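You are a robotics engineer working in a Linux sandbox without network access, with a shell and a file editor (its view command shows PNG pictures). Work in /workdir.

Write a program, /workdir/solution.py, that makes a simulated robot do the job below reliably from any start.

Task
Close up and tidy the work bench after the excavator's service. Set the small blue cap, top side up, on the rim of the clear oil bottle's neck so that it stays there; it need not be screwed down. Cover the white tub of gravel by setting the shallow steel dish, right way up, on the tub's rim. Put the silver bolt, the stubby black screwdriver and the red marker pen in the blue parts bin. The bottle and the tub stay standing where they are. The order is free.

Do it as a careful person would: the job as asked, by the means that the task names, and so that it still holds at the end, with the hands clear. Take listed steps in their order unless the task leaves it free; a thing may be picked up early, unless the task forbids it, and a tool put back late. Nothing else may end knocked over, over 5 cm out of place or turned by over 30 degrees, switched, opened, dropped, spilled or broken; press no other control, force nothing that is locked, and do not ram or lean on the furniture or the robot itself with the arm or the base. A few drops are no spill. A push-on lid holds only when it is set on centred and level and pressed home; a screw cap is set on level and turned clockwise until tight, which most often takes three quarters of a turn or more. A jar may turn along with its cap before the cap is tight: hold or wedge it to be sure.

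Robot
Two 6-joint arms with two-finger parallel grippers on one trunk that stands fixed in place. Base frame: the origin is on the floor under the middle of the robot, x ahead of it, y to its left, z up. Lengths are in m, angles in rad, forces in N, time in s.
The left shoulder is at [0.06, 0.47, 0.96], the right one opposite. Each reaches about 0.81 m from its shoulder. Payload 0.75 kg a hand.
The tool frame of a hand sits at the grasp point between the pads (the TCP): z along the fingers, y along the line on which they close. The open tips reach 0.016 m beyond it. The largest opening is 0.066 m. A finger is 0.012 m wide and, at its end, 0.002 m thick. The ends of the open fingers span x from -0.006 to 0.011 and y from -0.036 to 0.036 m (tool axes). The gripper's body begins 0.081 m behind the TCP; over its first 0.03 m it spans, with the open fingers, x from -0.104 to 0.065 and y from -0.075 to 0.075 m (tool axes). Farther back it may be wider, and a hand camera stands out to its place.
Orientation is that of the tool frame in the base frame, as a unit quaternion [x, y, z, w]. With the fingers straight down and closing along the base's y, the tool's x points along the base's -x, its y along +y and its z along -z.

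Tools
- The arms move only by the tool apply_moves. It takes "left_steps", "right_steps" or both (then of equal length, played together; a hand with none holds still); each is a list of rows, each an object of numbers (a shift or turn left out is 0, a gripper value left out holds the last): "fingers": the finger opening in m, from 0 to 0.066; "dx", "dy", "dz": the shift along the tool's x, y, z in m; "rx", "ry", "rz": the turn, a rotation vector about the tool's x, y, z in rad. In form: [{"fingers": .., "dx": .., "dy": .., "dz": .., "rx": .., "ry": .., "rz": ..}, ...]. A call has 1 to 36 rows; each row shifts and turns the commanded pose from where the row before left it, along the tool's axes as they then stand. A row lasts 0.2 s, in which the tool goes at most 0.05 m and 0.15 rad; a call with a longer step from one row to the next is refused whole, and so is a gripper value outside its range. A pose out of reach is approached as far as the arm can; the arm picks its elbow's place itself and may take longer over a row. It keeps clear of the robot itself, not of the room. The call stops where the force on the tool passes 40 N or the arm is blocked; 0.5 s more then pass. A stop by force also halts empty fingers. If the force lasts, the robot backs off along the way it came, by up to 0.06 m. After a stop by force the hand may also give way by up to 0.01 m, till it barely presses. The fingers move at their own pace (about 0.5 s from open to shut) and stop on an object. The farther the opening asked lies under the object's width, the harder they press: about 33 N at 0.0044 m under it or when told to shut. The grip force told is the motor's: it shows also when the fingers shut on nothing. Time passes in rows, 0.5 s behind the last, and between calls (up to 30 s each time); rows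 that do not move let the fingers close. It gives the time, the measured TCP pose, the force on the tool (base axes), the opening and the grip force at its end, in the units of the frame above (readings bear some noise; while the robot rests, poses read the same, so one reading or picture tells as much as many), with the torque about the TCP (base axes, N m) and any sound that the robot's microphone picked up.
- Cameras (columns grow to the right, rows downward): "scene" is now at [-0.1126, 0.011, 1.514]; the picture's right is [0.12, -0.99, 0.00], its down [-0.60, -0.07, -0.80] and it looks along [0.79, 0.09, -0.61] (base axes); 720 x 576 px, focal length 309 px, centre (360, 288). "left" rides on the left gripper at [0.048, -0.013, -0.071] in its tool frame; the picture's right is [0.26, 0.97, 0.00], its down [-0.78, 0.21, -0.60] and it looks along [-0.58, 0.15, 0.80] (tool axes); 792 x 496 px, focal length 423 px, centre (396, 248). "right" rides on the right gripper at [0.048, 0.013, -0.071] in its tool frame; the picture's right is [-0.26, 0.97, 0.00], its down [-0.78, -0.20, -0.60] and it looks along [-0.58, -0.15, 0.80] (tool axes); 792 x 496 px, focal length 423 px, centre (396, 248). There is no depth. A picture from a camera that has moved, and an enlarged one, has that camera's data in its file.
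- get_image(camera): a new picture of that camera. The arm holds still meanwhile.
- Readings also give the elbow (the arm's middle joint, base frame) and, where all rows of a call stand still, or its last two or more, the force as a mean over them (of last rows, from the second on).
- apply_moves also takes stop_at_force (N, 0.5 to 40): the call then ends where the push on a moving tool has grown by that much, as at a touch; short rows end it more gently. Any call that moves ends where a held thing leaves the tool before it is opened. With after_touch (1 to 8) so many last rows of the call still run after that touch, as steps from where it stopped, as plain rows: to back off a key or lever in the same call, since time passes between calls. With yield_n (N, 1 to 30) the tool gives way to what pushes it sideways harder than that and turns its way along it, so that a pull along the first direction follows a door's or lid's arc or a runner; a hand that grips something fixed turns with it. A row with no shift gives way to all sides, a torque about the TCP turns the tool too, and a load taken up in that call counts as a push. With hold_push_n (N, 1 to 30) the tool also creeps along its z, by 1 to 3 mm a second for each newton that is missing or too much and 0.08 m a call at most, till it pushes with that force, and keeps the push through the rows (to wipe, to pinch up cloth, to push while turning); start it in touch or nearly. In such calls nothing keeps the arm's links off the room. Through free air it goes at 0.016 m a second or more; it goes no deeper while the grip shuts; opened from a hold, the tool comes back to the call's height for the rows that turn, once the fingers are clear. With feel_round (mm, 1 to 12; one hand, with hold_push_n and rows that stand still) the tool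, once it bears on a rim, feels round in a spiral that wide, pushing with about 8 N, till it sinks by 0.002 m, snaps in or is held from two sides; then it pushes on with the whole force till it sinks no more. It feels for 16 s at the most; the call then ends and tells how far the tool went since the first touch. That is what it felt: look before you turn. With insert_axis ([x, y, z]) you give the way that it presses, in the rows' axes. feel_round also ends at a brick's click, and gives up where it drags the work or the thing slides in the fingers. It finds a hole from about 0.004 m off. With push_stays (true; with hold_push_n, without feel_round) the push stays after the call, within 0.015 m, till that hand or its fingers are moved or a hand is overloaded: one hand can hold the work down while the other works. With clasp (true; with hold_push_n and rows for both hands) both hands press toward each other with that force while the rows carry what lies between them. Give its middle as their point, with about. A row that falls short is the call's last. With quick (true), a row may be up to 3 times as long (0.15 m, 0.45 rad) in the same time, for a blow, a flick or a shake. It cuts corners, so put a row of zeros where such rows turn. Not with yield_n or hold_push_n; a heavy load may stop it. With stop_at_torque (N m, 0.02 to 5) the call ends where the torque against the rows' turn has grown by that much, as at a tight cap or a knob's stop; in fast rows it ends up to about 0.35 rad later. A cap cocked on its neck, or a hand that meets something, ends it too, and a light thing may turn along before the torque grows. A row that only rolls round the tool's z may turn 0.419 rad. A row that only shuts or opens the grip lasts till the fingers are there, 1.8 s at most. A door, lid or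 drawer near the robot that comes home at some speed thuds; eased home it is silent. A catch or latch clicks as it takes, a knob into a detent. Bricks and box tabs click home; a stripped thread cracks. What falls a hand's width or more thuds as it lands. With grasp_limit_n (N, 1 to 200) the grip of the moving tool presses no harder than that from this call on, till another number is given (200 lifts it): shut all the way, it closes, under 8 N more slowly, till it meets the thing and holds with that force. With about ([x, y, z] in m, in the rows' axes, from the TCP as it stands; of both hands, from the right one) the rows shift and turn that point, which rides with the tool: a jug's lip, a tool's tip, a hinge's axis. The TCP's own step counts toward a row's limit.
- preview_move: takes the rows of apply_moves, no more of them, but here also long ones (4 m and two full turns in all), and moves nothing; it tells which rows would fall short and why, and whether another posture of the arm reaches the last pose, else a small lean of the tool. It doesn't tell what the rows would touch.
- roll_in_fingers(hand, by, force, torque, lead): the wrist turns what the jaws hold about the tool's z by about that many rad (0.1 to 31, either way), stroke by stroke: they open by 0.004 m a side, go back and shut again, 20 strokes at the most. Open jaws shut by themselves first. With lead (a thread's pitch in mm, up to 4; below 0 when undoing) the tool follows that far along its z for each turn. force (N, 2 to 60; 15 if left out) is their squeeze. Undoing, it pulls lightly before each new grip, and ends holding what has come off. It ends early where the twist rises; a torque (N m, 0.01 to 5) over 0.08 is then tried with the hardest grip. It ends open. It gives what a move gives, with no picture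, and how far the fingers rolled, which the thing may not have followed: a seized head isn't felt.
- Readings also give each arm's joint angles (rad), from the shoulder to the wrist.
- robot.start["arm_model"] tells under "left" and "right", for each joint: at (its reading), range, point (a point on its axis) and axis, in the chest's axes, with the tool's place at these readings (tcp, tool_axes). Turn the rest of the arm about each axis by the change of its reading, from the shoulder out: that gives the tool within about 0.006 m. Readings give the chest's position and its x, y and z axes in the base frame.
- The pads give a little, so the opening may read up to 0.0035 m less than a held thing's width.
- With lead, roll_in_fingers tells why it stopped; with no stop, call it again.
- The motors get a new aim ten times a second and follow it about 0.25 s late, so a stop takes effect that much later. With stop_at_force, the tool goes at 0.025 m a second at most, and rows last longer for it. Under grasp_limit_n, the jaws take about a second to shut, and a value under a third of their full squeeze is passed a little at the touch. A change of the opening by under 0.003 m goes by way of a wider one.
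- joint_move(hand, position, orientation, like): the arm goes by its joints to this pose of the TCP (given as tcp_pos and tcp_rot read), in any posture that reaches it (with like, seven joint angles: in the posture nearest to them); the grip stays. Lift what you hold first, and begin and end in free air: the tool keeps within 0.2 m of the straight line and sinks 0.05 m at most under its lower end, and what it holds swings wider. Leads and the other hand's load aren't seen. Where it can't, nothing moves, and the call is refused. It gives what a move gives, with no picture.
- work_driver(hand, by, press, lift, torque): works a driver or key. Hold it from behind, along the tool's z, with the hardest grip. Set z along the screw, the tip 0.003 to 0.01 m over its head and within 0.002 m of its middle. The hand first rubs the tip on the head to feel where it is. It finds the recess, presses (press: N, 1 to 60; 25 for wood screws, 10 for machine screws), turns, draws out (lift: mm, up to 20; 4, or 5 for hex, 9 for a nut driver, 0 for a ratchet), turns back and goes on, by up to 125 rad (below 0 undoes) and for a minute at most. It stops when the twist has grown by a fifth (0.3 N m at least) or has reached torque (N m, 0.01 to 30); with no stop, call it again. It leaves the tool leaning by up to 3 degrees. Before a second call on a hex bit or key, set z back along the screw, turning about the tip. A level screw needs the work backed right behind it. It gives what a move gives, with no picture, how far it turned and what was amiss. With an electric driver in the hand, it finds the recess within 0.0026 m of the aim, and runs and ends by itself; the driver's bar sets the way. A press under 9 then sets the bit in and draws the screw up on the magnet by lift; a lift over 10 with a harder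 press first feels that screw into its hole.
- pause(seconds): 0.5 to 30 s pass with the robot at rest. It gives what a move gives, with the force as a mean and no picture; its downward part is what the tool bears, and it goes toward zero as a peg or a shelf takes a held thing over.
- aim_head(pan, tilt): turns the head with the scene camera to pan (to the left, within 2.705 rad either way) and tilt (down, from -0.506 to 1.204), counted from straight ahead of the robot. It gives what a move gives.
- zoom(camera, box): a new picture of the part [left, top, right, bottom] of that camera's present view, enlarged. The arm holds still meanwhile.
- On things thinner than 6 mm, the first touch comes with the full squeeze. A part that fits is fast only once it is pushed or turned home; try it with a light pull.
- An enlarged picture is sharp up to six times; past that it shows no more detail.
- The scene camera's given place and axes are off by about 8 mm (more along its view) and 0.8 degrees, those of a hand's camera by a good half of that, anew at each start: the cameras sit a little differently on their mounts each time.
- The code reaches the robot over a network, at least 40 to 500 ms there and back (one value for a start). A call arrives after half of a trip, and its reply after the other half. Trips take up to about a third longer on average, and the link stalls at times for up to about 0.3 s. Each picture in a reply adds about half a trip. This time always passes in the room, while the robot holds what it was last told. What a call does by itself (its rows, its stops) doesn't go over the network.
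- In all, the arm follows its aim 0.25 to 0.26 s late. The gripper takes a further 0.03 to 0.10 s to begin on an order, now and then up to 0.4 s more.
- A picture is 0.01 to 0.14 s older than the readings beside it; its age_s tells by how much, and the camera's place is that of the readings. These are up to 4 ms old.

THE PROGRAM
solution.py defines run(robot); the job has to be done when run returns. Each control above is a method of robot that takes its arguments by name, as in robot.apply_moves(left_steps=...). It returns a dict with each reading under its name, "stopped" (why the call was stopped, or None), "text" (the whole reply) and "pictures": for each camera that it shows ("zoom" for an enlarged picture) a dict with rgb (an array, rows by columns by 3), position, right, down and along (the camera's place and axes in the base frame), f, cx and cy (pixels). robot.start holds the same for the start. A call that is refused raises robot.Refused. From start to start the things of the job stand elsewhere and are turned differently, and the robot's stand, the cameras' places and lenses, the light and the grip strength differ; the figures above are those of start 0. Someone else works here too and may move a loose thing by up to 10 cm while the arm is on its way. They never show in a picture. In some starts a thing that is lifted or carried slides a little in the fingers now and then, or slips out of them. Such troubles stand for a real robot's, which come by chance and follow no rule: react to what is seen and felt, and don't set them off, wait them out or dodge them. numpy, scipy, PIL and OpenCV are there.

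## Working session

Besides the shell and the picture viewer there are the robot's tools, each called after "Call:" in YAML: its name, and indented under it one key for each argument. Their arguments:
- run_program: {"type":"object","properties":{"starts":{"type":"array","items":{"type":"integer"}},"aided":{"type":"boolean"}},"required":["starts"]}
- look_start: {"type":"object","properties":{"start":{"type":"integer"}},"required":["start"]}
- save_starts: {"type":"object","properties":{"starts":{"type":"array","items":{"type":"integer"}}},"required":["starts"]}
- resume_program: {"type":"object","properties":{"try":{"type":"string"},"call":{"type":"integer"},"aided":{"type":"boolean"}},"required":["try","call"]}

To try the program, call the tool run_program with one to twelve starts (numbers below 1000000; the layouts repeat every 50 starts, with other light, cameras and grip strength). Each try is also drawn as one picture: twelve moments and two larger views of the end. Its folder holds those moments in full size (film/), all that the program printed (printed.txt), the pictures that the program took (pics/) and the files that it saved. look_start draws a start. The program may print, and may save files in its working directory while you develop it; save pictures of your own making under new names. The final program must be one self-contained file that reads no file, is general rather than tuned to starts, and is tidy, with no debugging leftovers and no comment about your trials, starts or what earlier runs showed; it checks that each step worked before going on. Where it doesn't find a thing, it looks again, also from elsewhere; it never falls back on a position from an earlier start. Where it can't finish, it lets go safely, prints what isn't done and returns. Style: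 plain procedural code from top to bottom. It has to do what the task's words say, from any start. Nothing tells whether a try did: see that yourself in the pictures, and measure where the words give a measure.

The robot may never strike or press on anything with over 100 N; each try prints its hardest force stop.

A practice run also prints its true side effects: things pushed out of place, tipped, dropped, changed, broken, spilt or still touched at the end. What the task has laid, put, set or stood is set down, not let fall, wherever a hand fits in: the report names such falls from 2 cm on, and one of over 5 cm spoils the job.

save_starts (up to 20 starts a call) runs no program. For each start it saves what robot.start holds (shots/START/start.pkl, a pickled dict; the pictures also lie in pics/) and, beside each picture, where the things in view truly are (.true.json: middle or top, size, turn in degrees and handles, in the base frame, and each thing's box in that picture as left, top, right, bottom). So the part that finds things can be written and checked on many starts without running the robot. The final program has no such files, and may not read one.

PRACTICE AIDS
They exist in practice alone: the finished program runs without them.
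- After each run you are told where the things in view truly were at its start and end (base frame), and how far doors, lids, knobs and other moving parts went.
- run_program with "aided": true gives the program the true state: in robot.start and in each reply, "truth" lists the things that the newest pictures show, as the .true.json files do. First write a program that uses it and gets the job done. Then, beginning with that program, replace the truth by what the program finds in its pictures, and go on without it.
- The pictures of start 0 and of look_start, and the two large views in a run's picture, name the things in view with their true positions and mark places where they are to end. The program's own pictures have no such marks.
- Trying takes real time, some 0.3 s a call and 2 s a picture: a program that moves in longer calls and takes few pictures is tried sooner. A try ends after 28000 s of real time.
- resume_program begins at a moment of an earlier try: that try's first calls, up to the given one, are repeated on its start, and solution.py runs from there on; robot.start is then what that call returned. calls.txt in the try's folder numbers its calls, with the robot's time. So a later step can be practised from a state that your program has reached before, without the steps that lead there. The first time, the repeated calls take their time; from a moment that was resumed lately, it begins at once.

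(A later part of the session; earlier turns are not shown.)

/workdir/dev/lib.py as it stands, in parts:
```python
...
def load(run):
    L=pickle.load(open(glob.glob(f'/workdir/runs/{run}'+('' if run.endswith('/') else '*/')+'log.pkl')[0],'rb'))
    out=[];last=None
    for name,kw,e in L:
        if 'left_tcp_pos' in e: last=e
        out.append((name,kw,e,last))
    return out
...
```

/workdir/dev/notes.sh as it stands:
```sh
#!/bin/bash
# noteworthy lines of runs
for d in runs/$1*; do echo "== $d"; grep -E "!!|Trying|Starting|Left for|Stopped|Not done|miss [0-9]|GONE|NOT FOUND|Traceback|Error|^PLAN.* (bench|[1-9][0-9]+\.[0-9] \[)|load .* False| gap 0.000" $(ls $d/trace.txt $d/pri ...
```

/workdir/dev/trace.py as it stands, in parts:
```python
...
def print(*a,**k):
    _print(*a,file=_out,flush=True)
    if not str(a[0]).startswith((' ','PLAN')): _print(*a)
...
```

```bash
cd /workdir && tail -c +9000 runs/028_start117/trace.txt | sed -n 2,62p | cut -c1-170
```

```text
   273 expect screwdriver None sc 0.53 sh 1.00 GONE err [ 5.2 -4.7 -1.5] yaw -5 tilt 4/42
   273 find screwdriver 1 None NOT FOUND T[screwdriver 0.563 0.069 0.917 yaw 30 tilt 42 @273] 0.55/0.99/0.9 | 0.42/1.00/0.3 | 0.40/1.00/0.5
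   273 survey ['marker', 'bolt'] missing ['screwdriver'] cpu 115 MB 470 t 450.4
PLAN 273 dish right tub 4.1 [0.33 0.62 0.76 0.23 0.   0.   0.   0.26 0.   0.   0.   0.  ] T[dish 0.607 -0.010 0.921 yaw -79 tilt 0 @273]
   277 expect dish right sc 0.63 sh 0.37 there err [ 8.  -2.4  0. ] yaw 0 tilt 0/0
   278 aim [1.  0.2] above 22.5
   282 lower left -0.3 T[dish 0.607 -0.010 0.921 yaw -79 tilt 0 @282] 
   283 aim [0.8 0.3] above 1.4
   284 expect dish right sc 0.66 sh 0.37 there err [ 7.7 -1.9  0. ] yaw 0 tilt 0/0
   285 lower left 0.2 T[dish 0.607 -0.010 0.921 yaw -79 tilt 0 @285] 
   287 miss 13
   288 load dish False sc 0.82 sh 0.13 err [11.2  1.   1.9] yaw 0 tilt 4/9 gap 0.0053 [-27.2  56.2  42.1]
   292 load dish False sc 0.61 sh 0.18 err [8.6 1.9 2.2] yaw 0 tilt 5/10 gap 0.0053 [-27.2  56.2  42.1]
   293 expect tub None sc 0.78 sh 0.57 there err [ 6.8 -1.7 -0.5] yaw 0 tilt 0/0
   294 aim [-0.9  0.1] above 37.4
   299 lower left 0.1 T[dish 0.526 -0.192 1.012 yaw -70 tilt 8 @299] T[tub 0.533 -0.187 0.943 yaw 170 tilt 0 @299]
   300 aim [ 0.7 -0.1] above 6.8
   304 lower left 22.3 T[dish 0.530 -0.191 1.000 yaw -69 tilt 6 @304] T[tub 0.534 -0.187 0.942 yaw 170 tilt 0 @304]
   306 let go T[dish 0.531 -0.190 0.996 yaw -69 tilt 0 @306] T[tub 0.534 -0.186 0.943 yaw 170 tilt 0 @306]
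   310 on rim dish err [ 7.  -2.1 -1.5] yaw 0 tilt 1/0 True T[dish 0.531 -0.190 0.996 yaw -69 tilt 0 @310] T[tub 0.534 -0.186 0.943 yaw 170 tilt 0 @310]
   319 expect tub None sc 0.85 sh 0.28 hidden err [ 5.9 -2.1 -0.5] yaw 0 tilt 0/0
   319 find screwdriver 1 None err [ 8.8 -4.  -3.6] yaw -6 tilt 9/42 0.70/1.00/1.0* | 0.70/1.00/1.0* | 0.42/1.00/0.3
   319 survey ['marker', 'bolt', 'dish'] missing [] cpu 127 MB 470 t 513.8
PLAN 319 cap right bottle 0.5 [ 0.01 -0.05 -0.41  0.19  0.    0.    0.    0.25  0.    0.    0.    0.  ] T[cap 0.540 -0.450 0.908 yaw -90 tilt 0 @319]
   323 expect cap right sc 0.81 sh 1.00 there err [ 5.  -1.4  0. ] yaw 0 tilt 0/0
   324 aim [ 0.4 -0.2] above 35.3
   329 lower left -0.8 T[cap 0.540 -0.450 0.908 yaw -90 tilt 0 @329] 
   330 aim [0.3 0.4] above 5.8
   331 expect cap right sc 0.84 sh 1.00 there err [ 5.  -1.2  0. ] yaw 0 tilt 0/0
   334 lower left -0.9 T[cap 0.540 -0.450 0.908 yaw -90 tilt 0 @334] 
   337 load cap True sc 0.78 sh 1.00 err [ 4.2 -1.3  0.2] yaw 0 tilt 1/0 gap 0.0326 [ 6.5 -0.1 17.1]
   340 load cap True sc 0.80 sh 1.00 err [ 4.5 -1.5  0.8] yaw 0 tilt 5/6 gap 0.0326 [ 6.7  0.  16.7]
   341 expect bottle None sc 0.72 sh 0.86 there err [ 5.8 -2.   0. ] yaw 0 tilt 0/0
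   341 aim [1.7 0. ] above 42.1
   346 lower left -2.4 T[cap 0.578 -0.315 1.100 yaw -76 tilt 2 @346] T[bottle 0.580 -0.314 0.994 yaw -116 tilt 0 @346]
   346 aim [1.  0.6] above 5.6
   347 load cap True sc 0.72 sh 1.00 err [ 4.1 -2.2  1.1] yaw 0 tilt 1/2 gap 0.0326 [ 6.7 -0.2 16.7]
   347 neck sc 0.87 sh 0.59 [-0.5 -0.   0.4]
   348 lower left 0.1 T[cap 0.578 -0.315 1.099 yaw -76 tilt 2 @348] T[bottle 0.580 -0.314 0.994 yaw -116 tilt 0 @348]
   350 aim [-0.3 -0.1] above 3.2
   351 load cap True sc 0.72 sh 1.00 err [ 4.5 -2.5  0.4] yaw 0 tilt 1/2 gap 0.0326 [ 6.7 -0.2 16.7]
   351 neck sc 0.88 sh 0.58 [-0.6  0.   0.1]
   351 lower left -0.7 T[cap 0.578 -0.314 1.099 yaw -76 tilt 2 @351] T[bottle 0.580 -0.314 0.994 yaw -116 tilt 0 @351]
   352 aim [-0.3  0.1] above 3.2
   356 lower left -2.6 T[cap 0.583 -0.312 1.087 yaw -76 tilt 0 @356] T[bottle 0.583 -0.313 0.994 yaw -116 tilt 0 @356]
   358 let go T[cap 0.583 -0.313 1.086 yaw -76 tilt 0 @358] T[bottle 0.583 -0.313 0.994 yaw -116 tilt 0 @358]
   361 on rim cap err [ 6.  -0.9 -0.5] yaw 0 tilt 1/0 True T[cap 0.583 -0.313 1.086 yaw -76 tilt 0 @361] T[bottle 0.583 -0.313 0.994 yaw -116 tilt 0 @361]
   371 expect tub None sc 0.85 sh 0.28 hidden err [ 6.2 -2.  -0.5] yaw 0 tilt 0/0
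   371 survey ['marker', 'bolt', 'dish', 'cap'] missing [] cpu 137 MB 470 t 577.4
PLAN 371 screwdriver left bin 7.9 [-0.43 -0.18 -0.69 -0.15 -0.03 -0.01 -0.02 -2.32 -0.44  0.38  0.    0.  ] T[screwdriver 0.567 0.068 0.917 yaw 14 tilt 42 @371]
   375 expect screwdriver left sc 0.66 sh 1.00 there err [ 3.1 -6.1 -1.9] yaw -5 tilt 6/42
   377 expect screwdriver left sc 0.65 sh 1.00 there err [ 2.  -6.1 -1.7] yaw -5 tilt 6/42
   379 aim [1.9 0.4] above 40.4
   382 lower left -2.6 T[screwdriver 0.567 0.068 0.917 yaw 14 tilt 42 @382] 
   383 aim [-0.2 -0.8] above 4.0
   384 expect screwdriver left sc 0.68 sh 0.90 there err [ 6.  -3.7 -0.8] yaw -3 tilt 1/42
Starting over: the screwdriver has moved.
   385 let go T[screwdriver 0.567 0.068 0.917 yaw 14 tilt 42 @385] T[bin 0.626 0.239 0.962 yaw -76 tilt 0 @385]
   395 expect tub None sc 0.85 sh 0.28 hidden err [ 6.4 -1.9 -0.5] yaw 0 tilt 0/0
   395 survey ['marker', 'bolt', 'dish', 'cap'] missing [] cpu 144 MB 470 t 608.2
PLAN 395 screwdriver left bin 10.7 [ 0.16  0.97  0.65 -0.78 -0.03  0.01 -0.   -2.04 -0.21  0.48  0.    0.  ] T[screwdriver 0.567 0.068 0.917 yaw 14 tilt 42 @395]
```

```bash
cd /workdir && cat > /tmp/gf.py <<'E'
import pickle,sys,glob,numpy as np
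for d in sorted(glob.glob('/workdir/runs/028_*')):
    log=pickle.load(open(d+'/log.pkl','rb'))
    f=[(r['left_gripper_force'],r['left_finger_gap']) for n,k,r in log if 'left_gripper_force' in r and r['left_gripper_force']>8]
    f=np.array(f)
    print(d[-8:],[ (round(g,3),round(float(np.median(f[np.abs(f[:,1]-g)<0.003,0])),1)) for g in (0.0,0.009,0.016,0.034) if (np.abs(f[:,1]-g)<0.003).any()])
    if d.endswith(('117','118','121')):
        for i,(n,k,r) in enumerate(log):
            if r.get('stopped') or 'thud' in r['text']:
                print('   ',i,n,len(k.get('left_steps',[])),r['time'],log[i-1][2].get('time'),r.get('stopped'),[l for l in r['text'].split('\n') if 'ound' in l or 'thud' in l])
E
python3 /tmp/gf.py
```

```text
start115 [(0.009, 32.9), (0.016, 33.0), (0.034, 32.8)]
start116 [(0.009, 28.0), (0.016, 27.9), (0.034, 27.8)]
start117 [(0.0, 20.2), (0.009, 26.0), (0.016, 25.9), (0.034, 26.1)]
    59 apply_moves 7 108.9 108.0 stopped in row 1 (left hand): the held thing left the tool; the commanded pose is now the measured one []
    147 apply_moves 6 242.3 237.9 stopped in row 6 (left hand): the held thing left the tool; the commanded pose is now the measured one []
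    174 apply_moves 7 284.0 279.2 None ['heard: thud']
    175 apply_moves 11 284.9 284.0 stopped in row 2 (left hand): the held thing left the tool; the commanded pose is now the measured one []
start118 [(0.0, 22.9), (0.009, 22.9), (0.016, 22.9), (0.034, 23.0)]
    60 apply_moves 6 112.9 109.0 stopped in row 6 (left hand): the held thing left the tool; the commanded pose is now the measured one []
    138 apply_moves 5 222.8 220.6 stopped in row 5 (left hand): the held thing left the tool; the commanded pose is now the measured one []
start119 [(0.009, 31.0), (0.016, 31.1), (0.034, 31.0)]
start120 [(0.009, 21.0), (0.016, 21.1), (0.034, 21.2)]
start121 [(0.0, 33.1), (0.009, 32.9), (0.016, 33.0), (0.034, 31.8)]
start122 [(0.009, 33.0), (0.016, 33.0), (0.034, 33.0)]
start123 [(0.009, 29.0), (0.016, 29.0), (0.034, 28.9)]
start124 [(0.009, 23.9), (0.016, 24.1), (0.034, 23.9)]
start125 [(0.009, 33.0), (0.016, 33.0), (0.034, 33.1)]
start126 [(0.009, 32.0), (0.016, 31.9), (0.034, 32.1)]
```

```bash
cd /workdir && sed -n '/^PLAN 395/,$p' runs/028_start117/trace.txt | cut -c1-150 | head -40; echo; sed -n '/^PLAN/,$p' runs/028_start121/trace.txt | cut -c1-150 | head -30; echo;  sed -n '/^PLAN.*screw/,$p' runs/028_start118/trace.txt | cut -c1-150 | head -24
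```

```text
PLAN 395 screwdriver left bin 10.7 [ 0.16  0.97  0.65 -0.78 -0.03  0.01 -0.   -2.04 -0.21  0.48  0.    0.  ] T[screwdriver 0.567 0.068 0.917 yaw 14 ti
   398 expect screwdriver left sc 0.78 sh 0.64 there err [10.1 -3.7 -4.1] yaw -6 tilt 11/42
   399 aim [-1.  -0.2] above 29.2
   402 lower left 0.2 T[screwdriver 0.567 0.068 0.917 yaw 14 tilt 42 @402] 
   404 aim [-0.6  0.8] above 6.8
   405 expect screwdriver left sc 0.81 sh 0.74 there err [ 9.5 -4.1 -4. ] yaw -7 tilt 11/42
   408 lower left 0.6 T[screwdriver 0.567 0.068 0.917 yaw 14 tilt 42 @408] 
   410 gap 0.0 T[screwdriver 0.568 0.026 0.916 yaw 9 tilt 73 @410]
Starting over: the screwdriver has slipped out of the fingers.
   412 let go T[screwdriver 0.567 0.028 0.916 yaw 8 tilt 64 @412] T[bin 0.626 0.239 0.962 yaw -76 tilt 0 @412]
   422 expect tub None sc 0.86 sh 0.28 hidden err [ 6.4 -2.2 -0.5] yaw 0 tilt 0/0
   422 find screwdriver 1 None err [ 7.7  1.9 -2. ] yaw 5 tilt 8/64 0.71/1.00/1.0* | 0.42/1.00/0.3 | 0.40/0.99/0.2
   422 survey ['marker', 'bolt', 'dish', 'cap'] missing [] cpu 149 MB 470 t 644.7
PLAN 422 screwdriver left bin 11.0 [ 0.43 -0.83 -0.4  -0.98 -0.02  0.01 -0.01 -2.04  0.02  0.35  0.    0.  ] T[screwdriver 0.567 0.028 0.916 yaw 8 til
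   425 expect screwdriver left sc 0.70 sh 1.00 there err [ 6.8  2.2 -1.6] yaw 5 tilt 7/64
   426 aim [0.2 0.3] above 30.2
   429 lower left -1.9 T[screwdriver 0.567 0.028 0.916 yaw 8 tilt 64 @429] 
   430 aim [0.7 0.1] above 5.0
   431 expect screwdriver left sc 0.72 sh 0.90 there err [ 6.1  1.5 -1.4] yaw 5 tilt 7/64
   434 lower left -2.4 T[screwdriver 0.567 0.028 0.916 yaw 8 tilt 64 @434] 
   436 held screwdriver err [ 5.7  0.9 -2.8] yaw 8 tilt 7/64 gap 0.0306
   436 placing [ 0.011 -0.013 -2.044  0.092  0.36   0.004] fall 15
   439 held screwdriver err [ 5.5 -3.5 -2.4] yaw 8 tilt 24/57 gap 0.0306
   440 expect bin None sc 0.87 sh 0.82 there err [11.2 -0.5  0.5] yaw 0 tilt 0/0
   441 aim [-0.8 -1.1] above 142.7
   443 expect bin None sc 0.88 sh 0.74 there err [11.2 -0.5  0.5] yaw 0 tilt 0/0
   444 aim [ 0.5 -0.3] above 49.8
   447 lower left 0.2 T[screwdriver 0.621 0.258 0.937 yaw 69 tilt 70 @447] T[bin 0.626 0.239 0.962 yaw -76 tilt 0 @447]
   447 aim [0.3 0.8] above 8.2
   451 lower left -1.7 T[screwdriver 0.620 0.257 0.927 yaw 69 tilt 71 @451] T[bin 0.626 0.239 0.962 yaw -76 tilt 0 @451]
   453 let go T[screwdriver 0.625 0.256 0.918 yaw 76 tilt 100 @453] T[bin 0.626 0.239 0.962 yaw -76 tilt 0 @453]
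   457 expect bin left sc 0.92 sh 0.41 there err [11.4 -1.1  0.5] yaw -0 tilt 0/0
   457 find marker 1 left err [ 7.8 -2.1  0. ] yaw 0 tilt 0/176 0.85/1.00/0.1* | 0.85/1.00/0.1* | 0.71/1.00/0.1*
   457 find screwdriver 1 left err [ 5.4 -1.1 -0.3] yaw 6 tilt 9/100 0.81/0.91/0.0* | 0.58/0.86/0.0* | 0.54/0.69/0.0*
   457 find bolt 1 left err [10.1 -3.6 -2.5] yaw 0 tilt 0/0 0.78/1.00/0.0* | 0.78/1.00/0.0* | 0.64/1.00/0.0*
   466 expect tub None sc 0.85 sh 0.28 hidden err [ 6.4 -2.2 -0.5] yaw 0 tilt 0/0
   466 survey ['marker', 'screwdriver', 'bolt', 'dish', 'cap'] missing [] cpu 160 MB 470 t 707.3
All done.

PLAN 41 marker left bin 4.9 [ 0.45 -0.11  0.17  0.14  0.01 -0.03  0.    1.06  0.02 -0.15  0.    0.  ] T[marker 0.446 0.430 0.909 yaw 75 tilt 0 @41]
    45 expect marker left sc 0.08 sh 0.67 GONE err [-138.3   38.4   -1. ] yaw 14 tilt 0/44
Starting over: the marker is not where it was.
    46 let go T[marker 0.567 0.392 0.910 yaw 55 tilt 44 @46] T[bin 0.570 0.247 0.962 yaw 100 tilt 0 @46]
    55 find marker 1 None err [-6.6  5.2 -1. ] yaw 1 tilt 0/44 0.79/0.79/0.7* | 0.78/0.78/0.7* | 0.51/0.84/0.7
    55 survey [] missing [] cpu 36 MB 459 t 105.9
PLAN 55 marker left bin 4.2 [ 0.49 -0.37  0.13 -0.22  0.02 -0.02 -0.   -0.96 -0.12 -0.23  0.    0.  ] T[marker 0.567 0.392 0.910 yaw 55 tilt 44 @55]
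    58 expect marker left sc 0.89 sh 0.62 there err [-6.6  4.8 -1. ] yaw 1 tilt 0/44
    59 aim [-0.7 -0.5] above 50.3
    61 lower left 0.6 T[marker 0.567 0.392 0.910 yaw 55 tilt 44 @61] 
    61 aim [-1.  -0.2] above 8.6
    62 expect marker left sc 0.87 sh 0.57 there err [-7.1  4.5 -1. ] yaw 1 tilt 0/44
    65 lower left -1.6 T[marker 0.567 0.392 0.910 yaw 55 tilt 44 @65] 
    67 gap 0.0 T[marker 0.566 0.398 0.911 yaw 66 tilt 35 @67]
Starting over: the marker has slipped out of the fingers.
    69 let go T[marker 0.566 0.397 0.910 yaw 66 tilt 36 @69] T[bin 0.570 0.247 0.962 yaw 100 tilt 0 @69]
    78 find marker 1 None err [-7.1  4.8 -1. ] yaw -0 tilt 0/36 0.78/0.72/0.7* | 0.55/0.74/0.7 | 0.52/0.83/0.7
    78 survey [] missing [] cpu 47 MB 459 t 140.9
PLAN 78 marker left bin 6.6 [ 0.36 -0.22 -0.04 -0.67  0.01  0.02 -0.   -1.    0.15 -0.11  0.    0.  ] T[marker 0.566 0.397 0.910 yaw 66 tilt 36 @78]
    81 expect marker left sc 0.90 sh 0.66 there err [-7.8  3.9 -1. ] yaw -0 tilt 0/36
    82 aim [-1.2 -0.2] above 45.4
    86 lower left 0.1 T[marker 0.566 0.397 0.910 yaw 66 tilt 36 @86] 
    87 aim [0.2 0.1] above 6.5
    88 expect marker left sc 0.88 sh 0.60 there err [-8.   3.6 -1. ] yaw 0 tilt 0/36
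    91 lower left 0.6 T[marker 0.566 0.397 0.910 yaw 66 tilt 36 @91] 
    93 held marker err [-7.3  4.6 -1.4] yaw 1 tilt 2/44 gap 0.0157
    93 placing [ 0.005  0.001 -1.075  0.243 -0.035  0.002] fall 4
    96 held marker err [-4.4  5.1 -1.1] yaw 1 tilt 25/26 gap 0.0157
    97 expect bin None sc 0.80 sh 0.91 there err [-4.7  3.2  0.5] yaw -0 tilt 0/0
    97 aim [-0.9 -0. ] above 141.5

PLAN 120 screwdriver left bin 2.1 [-0.33  0.51 -0.18 -0.48 -0.02 -0.04  0.01  1.22  0.26  0.03  0.01  0.  ] T[screwdriver 0.312 0.196 0.916 yaw -78 ti
   124 expect screwdriver left sc 0.84 sh 0.68 there err [-3.   1.3 -0.7] yaw -1 tilt 4/0
   126 expect screwdriver left sc 0.85 sh 0.71 there err [-2.7  1.3 -0.7] yaw -1 tilt 4/0
   127 aim [0.5 0.1] above 43.8
   132 lower left -1.0 T[screwdriver 0.312 0.196 0.916 yaw -78 tilt 0 @132] 
   132 aim [0.8 0.7] above 7.0
   133 expect screwdriver left sc 0.79 sh 0.59 there err [-2.8  0.6 -0.7] yaw -1 tilt 4/0
   136 lower left -1.1 T[screwdriver 0.312 0.196 0.916 yaw -78 tilt 0 @136] 
   !! call 138 stopped in row 5 (left hand): the held thing left the tool; the commanded pose is now the measured one []
Starting over: the left arm was stopped in row 5 (left hand): the held thing left the tool; the commanded pose is now the measured one.
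   140 let go T[screwdriver 0.316 0.196 0.916 yaw -81 tilt 0 @140] T[bin 0.457 0.388 0.962 yaw -103 tilt 0 @140]
   149 find screwdriver 1 None err [-5.8  2.4  0.9] yaw -6 tilt 1/0 0.74/1.00/1.0* | 0.68/1.00/1.0* | 0.49/1.00/1.0
   149 survey ['marker'] missing [] cpu 67 MB 429 t 229.6
PLAN 149 screwdriver left bin 3.1 [ 0.14  0.65 -0.6  -0.63 -0.02 -0.03  0.    1.23  0.37 -0.39  0.01  0.  ] T[screwdriver 0.316 0.196 0.916 yaw -81 ti
   152 expect screwdriver left sc 0.12 sh 0.88 GONE err [-27.6  73.    1.1] yaw -8 tilt 3/0
Starting over: the screwdriver is not where it was.
   153 let go T[screwdriver 0.341 0.136 0.916 yaw -82 tilt 0 @153] T[bin 0.457 0.388 0.962 yaw -103 tilt 0 @153]
   162 find screwdriver 1 None err [-5.3  2.   0.9] yaw -6 tilt 2/0 0.74/1.00/1.0* | 0.72/1.00/1.0* | 0.52/1.00/1.0
   162 survey ['marker'] missing [] cpu 76 MB 429 t 249.9
PLAN 162 screwdriver left bin 3.1 [-0.34  0.24  0.24  0.15 -0.02  0.05  0.    1.39  0.02  0.33  0.    0.  ] T[screwdriver 0.341 0.136 0.916 yaw -82 ti
   165 expect screwdriver left sc 0.86 sh 0.72 there err [-1.8  2.1 -0.7] yaw -1 tilt 4/0
   167 expect screwdriver left sc 0.86 sh 0.74 there err [-1.9  2.3 -1.5] yaw -1 tilt 7/0
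   167 aim [-1.7  0.4] above 45.3
   172 lower left -1.1 T[screwdriver 0.341 0.136 0.916 yaw -82 tilt 0 @172] 
```

Call:
run_program:
  starts: [127,128,129,130,131,132,133,134,135,136,137,138]
  aided: true

```text
start 127: the program ran to its end; ended at 467 s after 324 calls; force stops 0; side effects: none; picture: runs/029_start127/film.png
truly, at the start (base frame, m): lid middle [0.54, -0.4, 0.908], turned -90.0 degrees; bottle of hydraulic oil middle [0.487, -0.28, 0.994], turned -47.0 degrees; steel parts dish middle [0.62, 0.06, 0.921], turned -90.0 degrees; tub of model gravel middle [0.603, -0.145, 0.943], turned -100.0 degrees; marker pen middle [0.513, 0.451, 0.909], turned 171.0 degrees; parts bin middle [0.478, 0.274, 0.962], turned 117.0 degrees; stubby screwdriver middle [0.481, 0.117, 0.916], turned -1.0 degrees; bolt middle [0.465, 0.051, 0.909], turned 111.0 degrees; kitchen scale tare button middle [0.634, 0.455, 0.919], slid to -0.0 (shut 0.0, open 0.002)
truly, at the end (base frame, m): lid middle [0.492, -0.281, 1.086], turned -110.0 degrees; bottle of hydraulic oil middle [0.492, -0.281, 0.994], turned -46.0 degrees; steel parts dish middle [0.606, -0.144, 0.996], turned -90.0 degrees; tub of model gravel middle [0.603, -0.145, 0.943], turned -100.0 degrees; marker pen middle [0.511, 0.289, 0.913], turned 153.0 degrees; parts bin middle [0.478, 0.274, 0.962], turned 116.0 degrees; bolt middle [0.531, 0.333, 0.913], turned -72.0 degrees
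truly, parts that move: kitchen scale tare button slides from 0 (shut) to 2 (open) mm: -0 at the start, -0 to -0 on the way, -0 at the end; left bench drawer slides from 0 (shut) to 340 (open) mm: 0 at the start, 0 to 0 on the way, 0 at the end; charger start key slides from 0 (shut) to 2 (open) mm: -0 at the start, -0 to -0 on the way, -0 at the end; right bench drawer slides from 0 (shut) to 340 (open) mm: 0 at the start, 0 to 0 on the way, 0 at the end; oil flow dial turns from -120 (shut) to 120 (open) degrees: 0 at the start, 0 to 0 on the way, 0 at the end; transmitter power switch slides from -12 (shut) to 0 (open) mm: -0 at the start, -0 to -0 on the way, -0 at the end; right stick sideways turns from 0 (shut) to 25 (open) degrees: -0 at the start, -0 to -0 on the way, -0 at the end; right stick turns from 0 (shut) to 25 (open) degrees: 0 at the start, 0 to 0 on the way, 0 at the end
All done.

start 128: the program ran to its end; ended at 561 s after 364 calls; force stops 0; side effects: none; picture: runs/029_start128/film.png
truly, at the start (base frame, m): lid middle [0.59, -0.4, 0.908], turned -90.0 degrees; bottle of hydraulic oil middle [0.522, -0.261, 0.994], turned 150.0 degrees; steel parts dish middle [0.65, 0.067, 0.921], turned -70.0 degrees; tub of model gravel middle [0.576, -0.13, 0.943], turned 81.0 degrees; marker pen middle [0.587, 0.486, 0.909], turned -81.0 degrees; parts bin middle [0.626, 0.273, 0.962], turned 84.0 degrees; stubby screwdriver middle [0.51, 0.101, 0.916], turned -109.0 degrees; bolt middle [0.462, -0.051, 0.909], turned 7.0 degrees
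truly, at the end (base frame, m): lid middle [0.523, -0.261, 1.086], turned -73.0 degrees; bottle of hydraulic oil middle [0.523, -0.261, 0.994], turned 150.0 degrees; steel parts dish middle [0.569, -0.133, 0.996], turned -60.0 degrees; tub of model gravel middle [0.576, -0.13, 0.943], turned 82.0 degrees; marker pen middle [0.631, 0.276, 0.914], turned 51.0 degrees; parts bin middle [0.626, 0.273, 0.962], turned 84.0 degrees; stubby screwdriver middle [0.666, 0.265, 0.926], turned 103.0 degrees; bolt middle [0.711, 0.288, 0.911], turned 49.0 degrees
truly, parts that move: kitchen scale tare button slides from 0 (shut) to 2 (open) mm: -0 at the start, -0 to -0 on the way, -0 at the end; left bench drawer slides from 0 (shut) to 340 (open) mm: 0 at the start, 0 to 0 on the way, 0 at the end; charger start key slides from 0 (shut) to 2 (open) mm: -0 at the start, -0 to -0 on the way, -0 at the end; right bench drawer slides from 0 (shut) to 340 (open) mm: 0 at the start, 0 to 0 on the way, 0 at the end; oil flow dial turns from -120 (shut) to 120 (open) degrees: 0 at the start, 0 to 0 on the way, 0 at the end; right stick sideways turns from 0 (shut) to 25 (open) degrees: -0 at the start, -0 to -0 on the way, -0 at the end; right stick turns from 0 (shut) to 25 (open) degrees: 0 at the start, 0 to 0 on the way, 0 at the end; right track lever turns from 0 (shut) to 25 (open) degrees: 0 at the start, 0 to 0 on the way, 0 at the end
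All done.

start 129: the program ran to its end; ended at 544 s after 356 calls; force stops 0; side effects: none; picture: runs/029_start129/film.png
truly, at the start (base frame, m): lid middle [0.54, -0.4, 0.908], turned -90.0 degrees; bottle of hydraulic oil middle [0.447, -0.356, 0.994], turned 113.0 degrees; steel parts dish middle [0.62, 0.06, 0.921], turned -90.0 degrees; tub of model gravel middle [0.594, -0.213, 0.943], turned 115.0 degrees; marker pen middle [0.456, 0.46, 0.909], turned -67.0 degrees; parts bin middle [0.604, 0.263, 0.962], turned -100.0 degrees; stubby screwdriver middle [0.385, 0.152, 0.916], turned 178.0 degrees; bolt middle [0.412, 0.014, 0.909], turned 59.0 degrees; kitchen scale tare button middle [0.634, 0.455, 0.919], slid to -0.0 (shut 0.0, open 0.002)
truly, at the end (base frame, m): lid middle [0.447, -0.356, 1.086], turned -165.0 degrees; bottle of hydraulic oil middle [0.447, -0.356, 0.994], turned 113.0 degrees; steel parts dish middle [0.593, -0.215, 0.996], turned -138.0 degrees; tub of model gravel middle [0.594, -0.213, 0.943], turned 115.0 degrees; marker pen middle [0.649, 0.265, 0.914], turned -60.0 degrees; parts bin middle [0.604, 0.263, 0.962], turned -100.0 degrees; stubby screwdriver middle [0.572, 0.279, 0.92], turned 97.0 degrees
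truly, parts that move: kitchen scale tare button slides from 0 (shut) to 2 (open) mm: -0 at the start, -0 to -0 on the way, -0 at the end; left bench drawer slides from 0 (shut) to 340 (open) mm: 0 at the start, 0 to 0 on the way, 0 at the end; charger start key slides from 0 (shut) to 2 (open) mm: -0 at the start, -0 to -0 on the way, -0 at the end; right bench drawer slides from 0 (shut) to 340 (open) mm: 0 at the start, 0 to 0 on the way, 0 at the end; oil flow dial turns from -120 (shut) to 120 (open) degrees: 0 at the start, 0 to 0 on the way, 0 at the end; transmitter power switch slides from -12 (shut) to 0 (open) mm: -0 at the start, -0 to -0 on the way, -0 at the end; right stick turns from 0 (shut) to 25 (open) degrees: 0 at the start, 0 to 0 on the way, 0 at the end; right stick sideways turns from 0 (shut) to 25 (open) degrees: -0 at the start, -0 to -0 on the way, -0 at the end
All done.

start 130: the program ran to its end; ended at 573 s after 352 calls; force stops 0; side effects: none; picture: runs/029_start130/film.png
truly, at the start (base frame, m): lid middle [0.54, -0.35, 0.908], turned -90.0 degrees; bottle of hydraulic oil middle [0.45, -0.316, 0.994], turned 3.0 degrees; steel parts dish middle [0.618, 0.119, 0.921], turned 169.0 degrees; tub of model gravel middle [0.554, -0.156, 0.943], turned -153.0 degrees; marker pen middle [0.461, 0.521, 0.909], turned 175.0 degrees; parts bin middle [0.587, 0.328, 0.962], turned 90.0 degrees; stubby screwdriver middle [0.446, 0.177, 0.916], turned -179.0 degrees; bolt middle [0.416, 0.102, 0.909], turned -52.0 degrees; kitchen scale tare button middle [0.634, 0.505, 0.919], slid to -0.0 (shut 0.0, open 0.002); left bench drawer middle [0.518, 0.365, 0.789], slid to 0.0 (shut 0.0, open 0.34)
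truly, at the end (base frame, m): lid middle [0.453, -0.318, 1.086], turned -169.0 degrees; bottle of hydraulic oil middle [0.453, -0.318, 0.994], turned 3.0 degrees; steel parts dish middle [0.553, -0.156, 0.996], turned 124.0 degrees; tub of model gravel middle [0.554, -0.156, 0.943], turned -153.0 degrees; parts bin middle [0.587, 0.328, 0.962], turned 90.0 degrees; stubby screwdriver middle [0.617, 0.333, 0.925], turned -111.0 degrees
truly, parts that move: kitchen scale tare button slides from 0 (shut) to 2 (open) mm: -0 at the start, -0 to -0 on the way, -0 at the end; left bench drawer slides from 0 (shut) to 340 (open) mm: 0 at the start, 0 to 0 on the way, 0 at the end; charger start key slides from 0 (shut) to 2 (open) mm: -0 at the start, -0 to -0 on the way, -0 at the end; oil flow dial turns from -120 (shut) to 120 (open) degrees: 0 at the start, 0 to 0 on the way, 0 at the end; right bench drawer slides from 0 (shut) to 340 (open) mm: 0 at the start, 0 to 0 on the way, 0 at the end; transmitter power switch slides from -12 (shut) to 0 (open) mm: -0 at the start, -0 to -0 on the way, -0 at the end; right stick turns from 0 (shut) to 25 (open) degrees: 0 at the start, 0 to 0 on the way, 0 at the end; right stick sideways turns from 0 (shut) to 25 (open) degrees: -0 at the start, -0 to -0 on the way, -0 at the end
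All done.

start 131: the program ran to its end; ended at 465 s after 357 calls; force stops 0; side effects: none; picture: runs/029_start131/film.png
truly, at the start (base frame, m): lid middle [0.49, -0.35, 0.908], turned -90.0 degrees; bottle of hydraulic oil middle [0.412, -0.234, 0.994], turned 1.0 degrees; steel parts dish middle [0.558, 0.11, 0.921], turned -160.0 degrees; tub of model gravel middle [0.491, -0.087, 0.943], turned -73.0 degrees; marker pen middle [0.356, 0.545, 0.909], turned 26.0 degrees; parts bin middle [0.435, 0.365, 0.962], turned 100.0 degrees; stubby screwdriver middle [0.378, 0.166, 0.916], turned 81.0 degrees; bolt middle [0.394, 0.056, 0.909], turned 158.0 degrees
truly, at the end (base frame, m): lid middle [0.415, -0.235, 1.086], turned -97.0 degrees; bottle of hydraulic oil middle [0.415, -0.235, 0.994], turned 1.0 degrees; steel parts dish middle [0.485, -0.082, 0.996], turned 121.0 degrees; tub of model gravel middle [0.491, -0.087, 0.943], turned -73.0 degrees; marker pen middle [0.483, 0.377, 0.913], turned 130.0 degrees; parts bin middle [0.435, 0.365, 0.962], turned 100.0 degrees; stubby screwdriver middle [0.424, 0.362, 0.92], turned 111.0 degrees
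truly, parts that move: left bench drawer slides from 0 (shut) to 340 (open) mm: 0 at the start, 0 to 0 on the way, 0 at the end; kitchen scale tare button slides from 0 (shut) to 2 (open) mm: -0 at the start, -0 to -0 on the way, -0 at the end; charger start key slides from 0 (shut) to 2 (open) mm: -0 at the start, -0 to -0 on the way, -0 at the end; oil flow dial turns from -120 (shut) to 120 (open) degrees: 0 at the start, 0 to 0 on the way, 0 at the end; transmitter power switch slides from -12 (shut) to 0 (open) mm: -0 at the start, -0 to -0 on the way, -0 at the end; right stick turns from 0 (shut) to 25 (open) degrees: 0 at the start, 0 to 0 on the way, 0 at the end; right bench drawer slides from 0 (shut) to 340 (open) mm: 0 at the start, 0 to 0 on the way, 0 at the end; right stick sideways turns from 0 (shut) to 25 (open) degrees: -0 at the start, -0 to -0 on the way, -0 at the end
Starting over: the bolt has slipped out of the fingers.
All done.

start 132: the program ran to its end; ended at 491 s after 339 calls; force stops 0; side effects: none; picture: runs/029_start132/film.png
truly, at the start (base frame, m): lid middle [0.59, -0.4, 0.908], turned -90.0 degrees; bottle of hydraulic oil middle [0.489, -0.346, 0.994], turned 156.0 degrees; steel parts dish middle [0.68, 0.07, 0.921], turned 76.0 degrees; tub of model gravel middle [0.542, -0.146, 0.943], turned -1.0 degrees; marker pen middle [0.52, 0.47, 0.909], turned -16.0 degrees; parts bin middle [0.521, 0.301, 0.962], turned 69.0 degrees; stubby screwdriver middle [0.426, 0.097, 0.916], turned -101.0 degrees; bolt middle [0.482, -0.013, 0.909], turned 43.0 degrees
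truly, at the end (base frame, m): lid middle [0.492, -0.346, 1.086], turned -166.0 degrees; bottle of hydraulic oil middle [0.492, -0.346, 0.994], turned 157.0 degrees; steel parts dish middle [0.542, -0.148, 0.996], turned 52.0 degrees; tub of model gravel middle [0.542, -0.146, 0.943], turned -1.0 degrees; marker pen middle [0.539, 0.293, 0.913], turned -74.0 degrees; parts bin middle [0.521, 0.301, 0.962], turned 69.0 degrees
truly, parts that move: kitchen scale tare button slides from 0 (shut) to 2 (open) mm: -0 at the start, -0 to -0 on the way, -0 at the end; left bench drawer slides from 0 (shut) to 340 (open) mm: 0 at the start, 0 to 0 on the way, 0 at the end; charger start key slides from 0 (shut) to 2 (open) mm: -0 at the start, -0 to -0 on the way, -0 at the end; right bench drawer slides from 0 (shut) to 340 (open) mm: 0 at the start, 0 to 0 on the way, 0 at the end; oil flow dial turns from -120 (shut) to 120 (open) degrees: 0 at the start, 0 to 0 on the way, 0 at the end; right stick sideways turns from 0 (shut) to 25 (open) degrees: -0 at the start, -0 to -0 on the way, -0 at the end; right stick turns from 0 (shut) to 25 (open) degrees: 0 at the start, 0 to 0 on the way, 0 at the end; right track lever turns from 0 (shut) to 25 (open) degrees: 0 at the start, 0 to 0 on the way, 0 at the end
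All done.

start 133: the program ran to its end; ended at 452 s after 310 calls; force stops 2, the hardest at 40 N; side effects: none; picture: runs/029_start133/film.png
truly, at the start (base frame, m): lid middle [0.54, -0.4, 0.908], turned -90.0 degrees; bottle of hydraulic oil middle [0.495, -0.218, 0.994], turned 172.0 degrees; steel parts dish middle [0.62, 0.06, 0.921], turned -90.0 degrees; tub of model gravel middle [0.54, -0.1, 0.943], turned -90.0 degrees; marker pen middle [0.489, 0.442, 0.909], turned -124.0 degrees; parts bin middle [0.624, 0.252, 0.962], turned 91.0 degrees; stubby screwdriver middle [0.482, 0.1, 0.916], turned -112.0 degrees; bolt middle [0.438, -0.067, 0.909], turned -136.0 degrees; kitchen scale tare button middle [0.634, 0.455, 0.919], slid to -0.0 (shut 0.0, open 0.002)
truly, at the end (base frame, m): lid middle [0.497, -0.218, 1.086], turned -70.0 degrees; bottle of hydraulic oil middle [0.497, -0.218, 0.994], turned 172.0 degrees; steel parts dish middle [0.539, -0.093, 0.996], turned -141.0 degrees; tub of model gravel middle [0.54, -0.1, 0.943], turned -90.0 degrees; parts bin middle [0.624, 0.252, 0.962], turned 91.0 degrees; stubby screwdriver middle [0.663, 0.257, 0.926], turned -100.0 degrees
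truly, parts that move: kitchen scale tare button slides from 0 (shut) to 2 (open) mm: -0 at the start, -0 to -0 on the way, -0 at the end; left bench drawer slides from 0 (shut) to 340 (open) mm: 0 at the start, 0 to 0 on the way, 0 at the end; charger start key slides from 0 (shut) to 2 (open) mm: -0 at the start, -0 to -0 on the way, -0 at the end; right bench drawer slides from 0 (shut) to 340 (open) mm: 0 at the start, 0 to 0 on the way, 0 at the end; oil flow dial turns from -120 (shut) to 120 (open) degrees: 0 at the start, 0 to 0 on the way, 0 at the end; right stick sideways turns from 0 (shut) to 25 (open) degrees: -0 at the start, -0 to -0 on the way, -0 at the end; right stick turns from 0 (shut) to 25 (open) degrees: 0 at the start, 0 to 0 on the way, 0 at the end; right track lever turns from 0 (shut) to 25 (open) degrees: 0 at the start, 0 to 0 on the way, 0 at the end
All done.

start 134: the program ran to its end; ended at 513 s after 318 calls; force stops 0; side effects: parts bin was pushed out of place; picture: runs/029_start134/film.png
truly, at the start (base frame, m): lid middle [0.49, -0.35, 0.908], turned -90.0 degrees; bottle of hydraulic oil middle [0.346, -0.19, 0.994], turned -163.0 degrees; steel parts dish middle [0.566, -0.019, 0.921], turned 156.0 degrees; tub of model gravel middle [0.374, -0.038, 0.943], turned 32.0 degrees; marker pen middle [0.412, 0.491, 0.909], turned -148.0 degrees; parts bin middle [0.538, 0.323, 0.962], turned 95.0 degrees; stubby screwdriver middle [0.359, 0.143, 0.916], turned -116.0 degrees; bolt middle [0.39, 0.07, 0.909], turned 0.0 degrees; kitchen scale tare button middle [0.584, 0.505, 0.919], slid to -0.0 (shut 0.0, open 0.002); left bench drawer middle [0.468, 0.365, 0.789], slid to 0.0 (shut 0.0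, open 0.34)
truly, at the end (base frame, m): lid middle [0.346, -0.189, 1.086], turned -62.0 degrees; bottle of hydraulic oil middle [0.346, -0.189, 0.994], turned -162.0 degrees; steel parts dish middle [0.373, -0.039, 0.996], turned 78.0 degrees; tub of model gravel middle [0.374, -0.038, 0.943], turned 32.0 degrees; marker pen middle [0.494, 0.243, 0.913], turned 144.0 degrees; parts bin middle [0.536, 0.262, 0.962], turned 110.0 degrees; stubby screwdriver middle [0.564, 0.269, 0.92], turned 131.0 degrees; bolt middle [0.517, 0.283, 0.913], turned 101.0 degrees; kitchen scale tare button middle [0.584, 0.505, 0.919], slid to -0.0 (shut 0.0, open 0.002); left bench drawer middle [0.468, 0.365, 0.789], slid to 0.0 (shut 0.0, open 0.34)
truly, parts that move: kitchen scale tare button slides from 0 (shut) to 2 (open) mm: -0 at the start, -0 to -0 on the way, -0 at the end; left bench drawer slides from 0 (shut) to 340 (open) mm: 0 at the start, 0 to 0 on the way, 0 at the end; charger start key slides from 0 (shut) to 2 (open) mm: -0 at the start, -0 to -0 on the way, -0 at the end; oil flow dial turns from -120 (shut) to 120 (open) degrees: 0 at the start, 0 to 0 on the way, 0 at the end; transmitter power switch slides from -12 (shut) to 0 (open) mm: -0 at the start, -0 to -0 on the way, -0 at the end; right stick turns from 0 (shut) to 25 (open) degrees: 0 at the start, 0 to 0 on the way, 0 at the end; right bench drawer slides from 0 (shut) to 340 (open) mm: 0 at the start, 0 to 0 on the way, 0 at the end; right stick sideways turns from 0 (shut) to 25 (open) degrees: -0 at the start, -0 to -0 on the way, -0 at the end
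Starting over: the marker is not where it was.
Trying again: the bin has moved.
All done.

start 135: the program ran to its end; ended at 430 s after 296 calls; force stops 0; side effects: none; picture: runs/029_start135/film.png
truly, at the start (base frame, m): lid middle [0.49, -0.45, 0.908], turned -90.0 degrees; bottle of hydraulic oil middle [0.56, -0.308, 0.994], turned 166.0 degrees; steel parts dish middle [0.57, 0.01, 0.921], turned -90.0 degrees; tub of model gravel middle [0.535, -0.163, 0.943], turned -160.0 degrees; marker pen middle [0.51, 0.412, 0.909], turned 105.0 degrees; parts bin middle [0.425, 0.254, 0.962], turned 91.0 degrees; stubby screwdriver middle [0.424, 0.047, 0.916], turned 119.0 degrees; bolt middle [0.338, -0.07, 0.909], turned -30.0 degrees; kitchen scale tare button middle [0.584, 0.405, 0.919], slid to -0.0 (shut 0.0, open 0.002); right bench drawer middle [0.468, -0.32, 0.789], slid to 0.0 (shut 0.0, open 0.34); kitchen scale middle [0.67, 0.46, 0.909], turned -90.0 degrees
truly, at the end (base frame, m): lid middle [0.562, -0.309, 1.086], turned -74.0 degrees; bottle of hydraulic oil middle [0.562, -0.309, 0.994], turned 166.0 degrees; steel parts dish middle [0.533, -0.168, 0.996], turned -84.0 degrees; tub of model gravel middle [0.535, -0.163, 0.943], turned -160.0 degrees; marker pen middle [0.455, 0.253, 0.913], turned -55.0 degrees; parts bin middle [0.425, 0.254, 0.962], turned 91.0 degrees; stubby screwdriver middle [0.406, 0.25, 0.92], turned 81.0 degrees; bolt middle [0.496, 0.284, 0.913], turned 68.0 degrees; kitchen scale tare button middle [0.584, 0.405, 0.919], slid to -0.0 (shut 0.0, open 0.002)
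truly, parts that move: kitchen scale tare button slides from 0 (shut) to 2 (open) mm: -0 at the start, -0 to -0 on the way, -0 at the end; right bench drawer slides from 0 (shut) to 340 (open) mm: 0 at the start, 0 to 0 on the way, 0 at the end; left bench drawer slides from 0 (shut) to 340 (open) mm: 0 at the start, 0 to 0 on the way, 0 at the end; charger start key slides from 0 (shut) to 2 (open) mm: -0 at the start, -0 to -0 on the way, -0 at the end; oil flow dial turns from -120 (shut) to 120 (open) degrees: 0 at the start, 0 to 0 on the way, 0 at the end; transmitter power switch slides from -12 (shut) to 0 (open) mm: -0 at the start, -0 to -0 on the way, -0 at the end; right stick sideways turns from 0 (shut) to 25 (open) degrees: -0 at the start, -0 to -0 on the way, -0 at the end; right stick turns from 0 (shut) to 25 (open) degrees: 0 at the start, 0 to 0 on the way, 0 at the end
All done.

start 136: the program ran to its end; ended at 494 s after 290 calls; force stops 0; side effects: none; picture: runs/029_start136/film.png
truly, at the start (base frame, m): lid middle [0.59, -0.4, 0.908], turned -90.0 degrees; bottle of hydraulic oil middle [0.511, -0.216, 0.994], turned 168.0 degrees; steel parts dish middle [0.67, 0.06, 0.921], turned -90.0 degrees; tub of model gravel middle [0.487, -0.08, 0.943], turned -155.0 degrees; marker pen middle [0.569, 0.519, 0.909], turned 171.0 degrees; parts bin middle [0.639, 0.315, 0.962], turned 89.0 degrees; stubby screwdriver middle [0.427, 0.151, 0.916], turned -118.0 degrees; bolt middle [0.511, 0.101, 0.909], turned -52.0 degrees
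truly, at the end (base frame, m): lid middle [0.511, -0.216, 1.086], turned -69.0 degrees; bottle of hydraulic oil middle [0.511, -0.216, 0.994], turned 168.0 degrees; steel parts dish middle [0.483, -0.076, 0.996], turned -109.0 degrees; tub of model gravel middle [0.487, -0.08, 0.943], turned -155.0 degrees; parts bin middle [0.639, 0.315, 0.962], turned 89.0 degrees; stubby screwdriver middle [0.653, 0.314, 0.925], turned 104.0 degrees; bolt middle [0.724, 0.314, 0.91], turned -54.0 degrees
truly, parts that move: kitchen scale tare button slides from 0 (shut) to 2 (open) mm: -0 at the start, -0 to -0 on the way, -0 at the end; left bench drawer slides from 0 (shut) to 340 (open) mm: 0 at the start, 0 to 0 on the way, 0 at the end; charger start key slides from 0 (shut) to 2 (open) mm: -0 at the start, -0 to -0 on the way, -0 at the end; right bench drawer slides from 0 (shut) to 340 (open) mm: 0 at the start, 0 to 0 on the way, 0 at the end; oil flow dial turns from -120 (shut) to 120 (open) degrees: 0 at the start, 0 to 0 on the way, 0 at the end; transmitter power switch slides from -12 (shut) to 0 (open) mm: -0 at the start, -0 to -0 on the way, -0 at the end; right stick sideways turns from 0 (shut) to 25 (open) degrees: -0 at the start, -0 to -0 on the way, -0 at the end; right stick turns from 0 (shut) to 25 (open) degrees: 0 at the start, 0 to 0 on the way, 0 at the end
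All done.

start 137: the program ran to its end; ended at 638 s after 468 calls; force stops 0; side effects: none; picture: runs/029_start137/film.png
truly, at the start (base frame, m): lid middle [0.54, -0.5, 0.908], turned -90.0 degrees; bottle of hydraulic oil middle [0.459, -0.496, 0.994], turned 58.0 degrees; steel parts dish middle [0.62, -0.04, 0.921], turned -90.0 degrees; tub of model gravel middle [0.41, -0.221, 0.943], turned -119.0 degrees; marker pen middle [0.495, 0.35, 0.909], turned 20.0 degrees; parts bin middle [0.517, 0.215, 0.962], turned 96.0 degrees; stubby screwdriver middle [0.506, -0.04, 0.916], turned 88.0 degrees; bolt middle [0.48, 0.034, 0.909], turned 176.0 degrees; kitchen scale tare button middle [0.634, 0.355, 0.919], slid to -0.0 (shut 0.0, open 0.002)
truly, at the end (base frame, m): lid middle [0.459, -0.496, 1.086], turned 25.0 degrees; bottle of hydraulic oil middle [0.459, -0.496, 0.994], turned 58.0 degrees; steel parts dish middle [0.404, -0.219, 0.996], turned 178.0 degrees; tub of model gravel middle [0.41, -0.221, 0.943], turned -119.0 degrees; marker pen middle [0.533, 0.219, 0.912], turned -44.0 degrees; parts bin middle [0.517, 0.215, 0.962], turned 96.0 degrees; stubby screwdriver middle [0.51, 0.208, 0.92], turned 126.0 degrees; bolt middle [0.584, 0.218, 0.913], turned 136.0 degrees
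truly, parts that move: kitchen scale tare button slides from 0 (shut) to 2 (open) mm: -0 at the start, -0 to -0 on the way, -0 at the end; left bench drawer slides from 0 (shut) to 340 (open) mm: 0 at the start, 0 to 0 on the way, 0 at the end; charger start key slides from 0 (shut) to 2 (open) mm: -0 at the start, -0 to -0 on the way, -0 at the end; right bench drawer slides from 0 (shut) to 340 (open) mm: 0 at the start, 0 to 0 on the way, 0 at the end; right stick sideways turns from 0 (shut) to 25 (open) degrees: -0 at the start, -0 to -0 on the way, -0 at the end; oil flow dial turns from -120 (shut) to 120 (open) degrees: 0 at the start, 0 to 0 on the way, 0 at the end
Starting over: the screwdriver needs another grip.
Trying again: the cap does not come to rest where it should.
All done.

start 138: the program ran to its end; ended at 538 s after 306 calls; force stops 0; side effects: none; picture: runs/029_start138/film.png
truly, at the start (base frame, m): lid middle [0.59, -0.35, 0.908], turned -90.0 degrees; bottle of hydraulic oil middle [0.676, -0.28, 0.994], turned -9.0 degrees; steel parts dish middle [0.67, 0.11, 0.921], turned -90.0 degrees; tub of model gravel middle [0.497, -0.117, 0.943], turned -102.0 degrees; marker pen middle [0.539, 0.505, 0.909], turned -5.0 degrees; parts bin middle [0.674, 0.333, 0.962], turned 112.0 degrees; stubby screwdriver middle [0.45, 0.284, 0.916], turned -64.0 degrees; bolt middle [0.52, 0.082, 0.909], turned 21.0 degrees
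truly, at the end (base frame, m): lid middle [0.677, -0.277, 1.086], turned -112.0 degrees; bottle of hydraulic oil middle [0.677, -0.277, 0.994], turned -9.0 degrees; steel parts dish middle [0.495, -0.114, 0.996], turned -108.0 degrees; tub of model gravel middle [0.497, -0.117, 0.943], turned -102.0 degrees; parts bin middle [0.674, 0.333, 0.962], turned 111.0 degrees; stubby screwdriver middle [0.691, 0.335, 0.92], turned 142.0 degrees; bolt middle [0.756, 0.358, 0.912], turned -44.0 degrees
truly, parts that move: kitchen scale tare button slides from 0 (shut) to 2 (open) mm: -0 at the start, -0 to -0 on the way, -0 at the end; left bench drawer slides from 0 (shut) to 340 (open) mm: 0 at the start, 0 to 0 on the way, 0 at the end; charger start key slides from 0 (shut) to 2 (open) mm: -0 at the start, -0 to -0 on the way, -0 at the end; right bench drawer slides from 0 (shut) to 340 (open) mm: 0 at the start, 0 to 0 on the way, 0 at the end; oil flow dial turns from -120 (shut) to 120 (open) degrees: 0 at the start, 0 to 0 on the way, 0 at the end; transmitter power switch slides from -12 (shut) to 0 (open) mm: -0 at the start, -0 to -0 on the way, -0 at the end; right stick sideways turns from 0 (shut) to 25 (open) degrees: -0 at the start, -0 to -0 on the way, -0 at the end; right stick turns from 0 (shut) to 25 (open) degrees: 0 at the start, 0 to 0 on the way, 0 at the end
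All done.
```

```bash
cd /workdir; dev/notes.sh 029 | grep -vE "find (marker|cap) 1 None NOT|miss 1[0-9]$|load dish False|^PLAN"
```

```text
== runs/029_start127
== runs/029_start128
== runs/029_start129
== runs/029_start130
== runs/029_start131
   !! call 153 stopped in row 5 (left hand): the held thing left the tool; the commanded pose is now the measured one []
Starting over: the bolt has slipped out of the fingers.
== runs/029_start132
== runs/029_start133
   !! call 235 stopped in row 3 (left hand): the force on the tool passed its limit at 40 N 
   !! call 239 stopped in row 4 (left hand): the force on the tool passed its limit at 40 N 
== runs/029_start134
    44 expect marker left sc 0.09 sh 0.66 GONE err [-71.8 -78.8   0. ] yaw 2 tilt 0/0
Starting over: the marker is not where it was.
    75 expect bin None sc 0.18 sh 0.92 GONE err [-20.2  62.9   0.5] yaw -8 tilt 0/0
Trying again: the bin has moved.
    85 expect bin None sc 0.18 sh 1.00 GONE err [-3.  49.4  0.5] yaw -22 tilt 0/0
== runs/029_start135
== runs/029_start136
== runs/029_start137
Starting over: the screwdriver needs another grip.
Trying again: the cap does not come to rest where it should.
== runs/029_start138
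```

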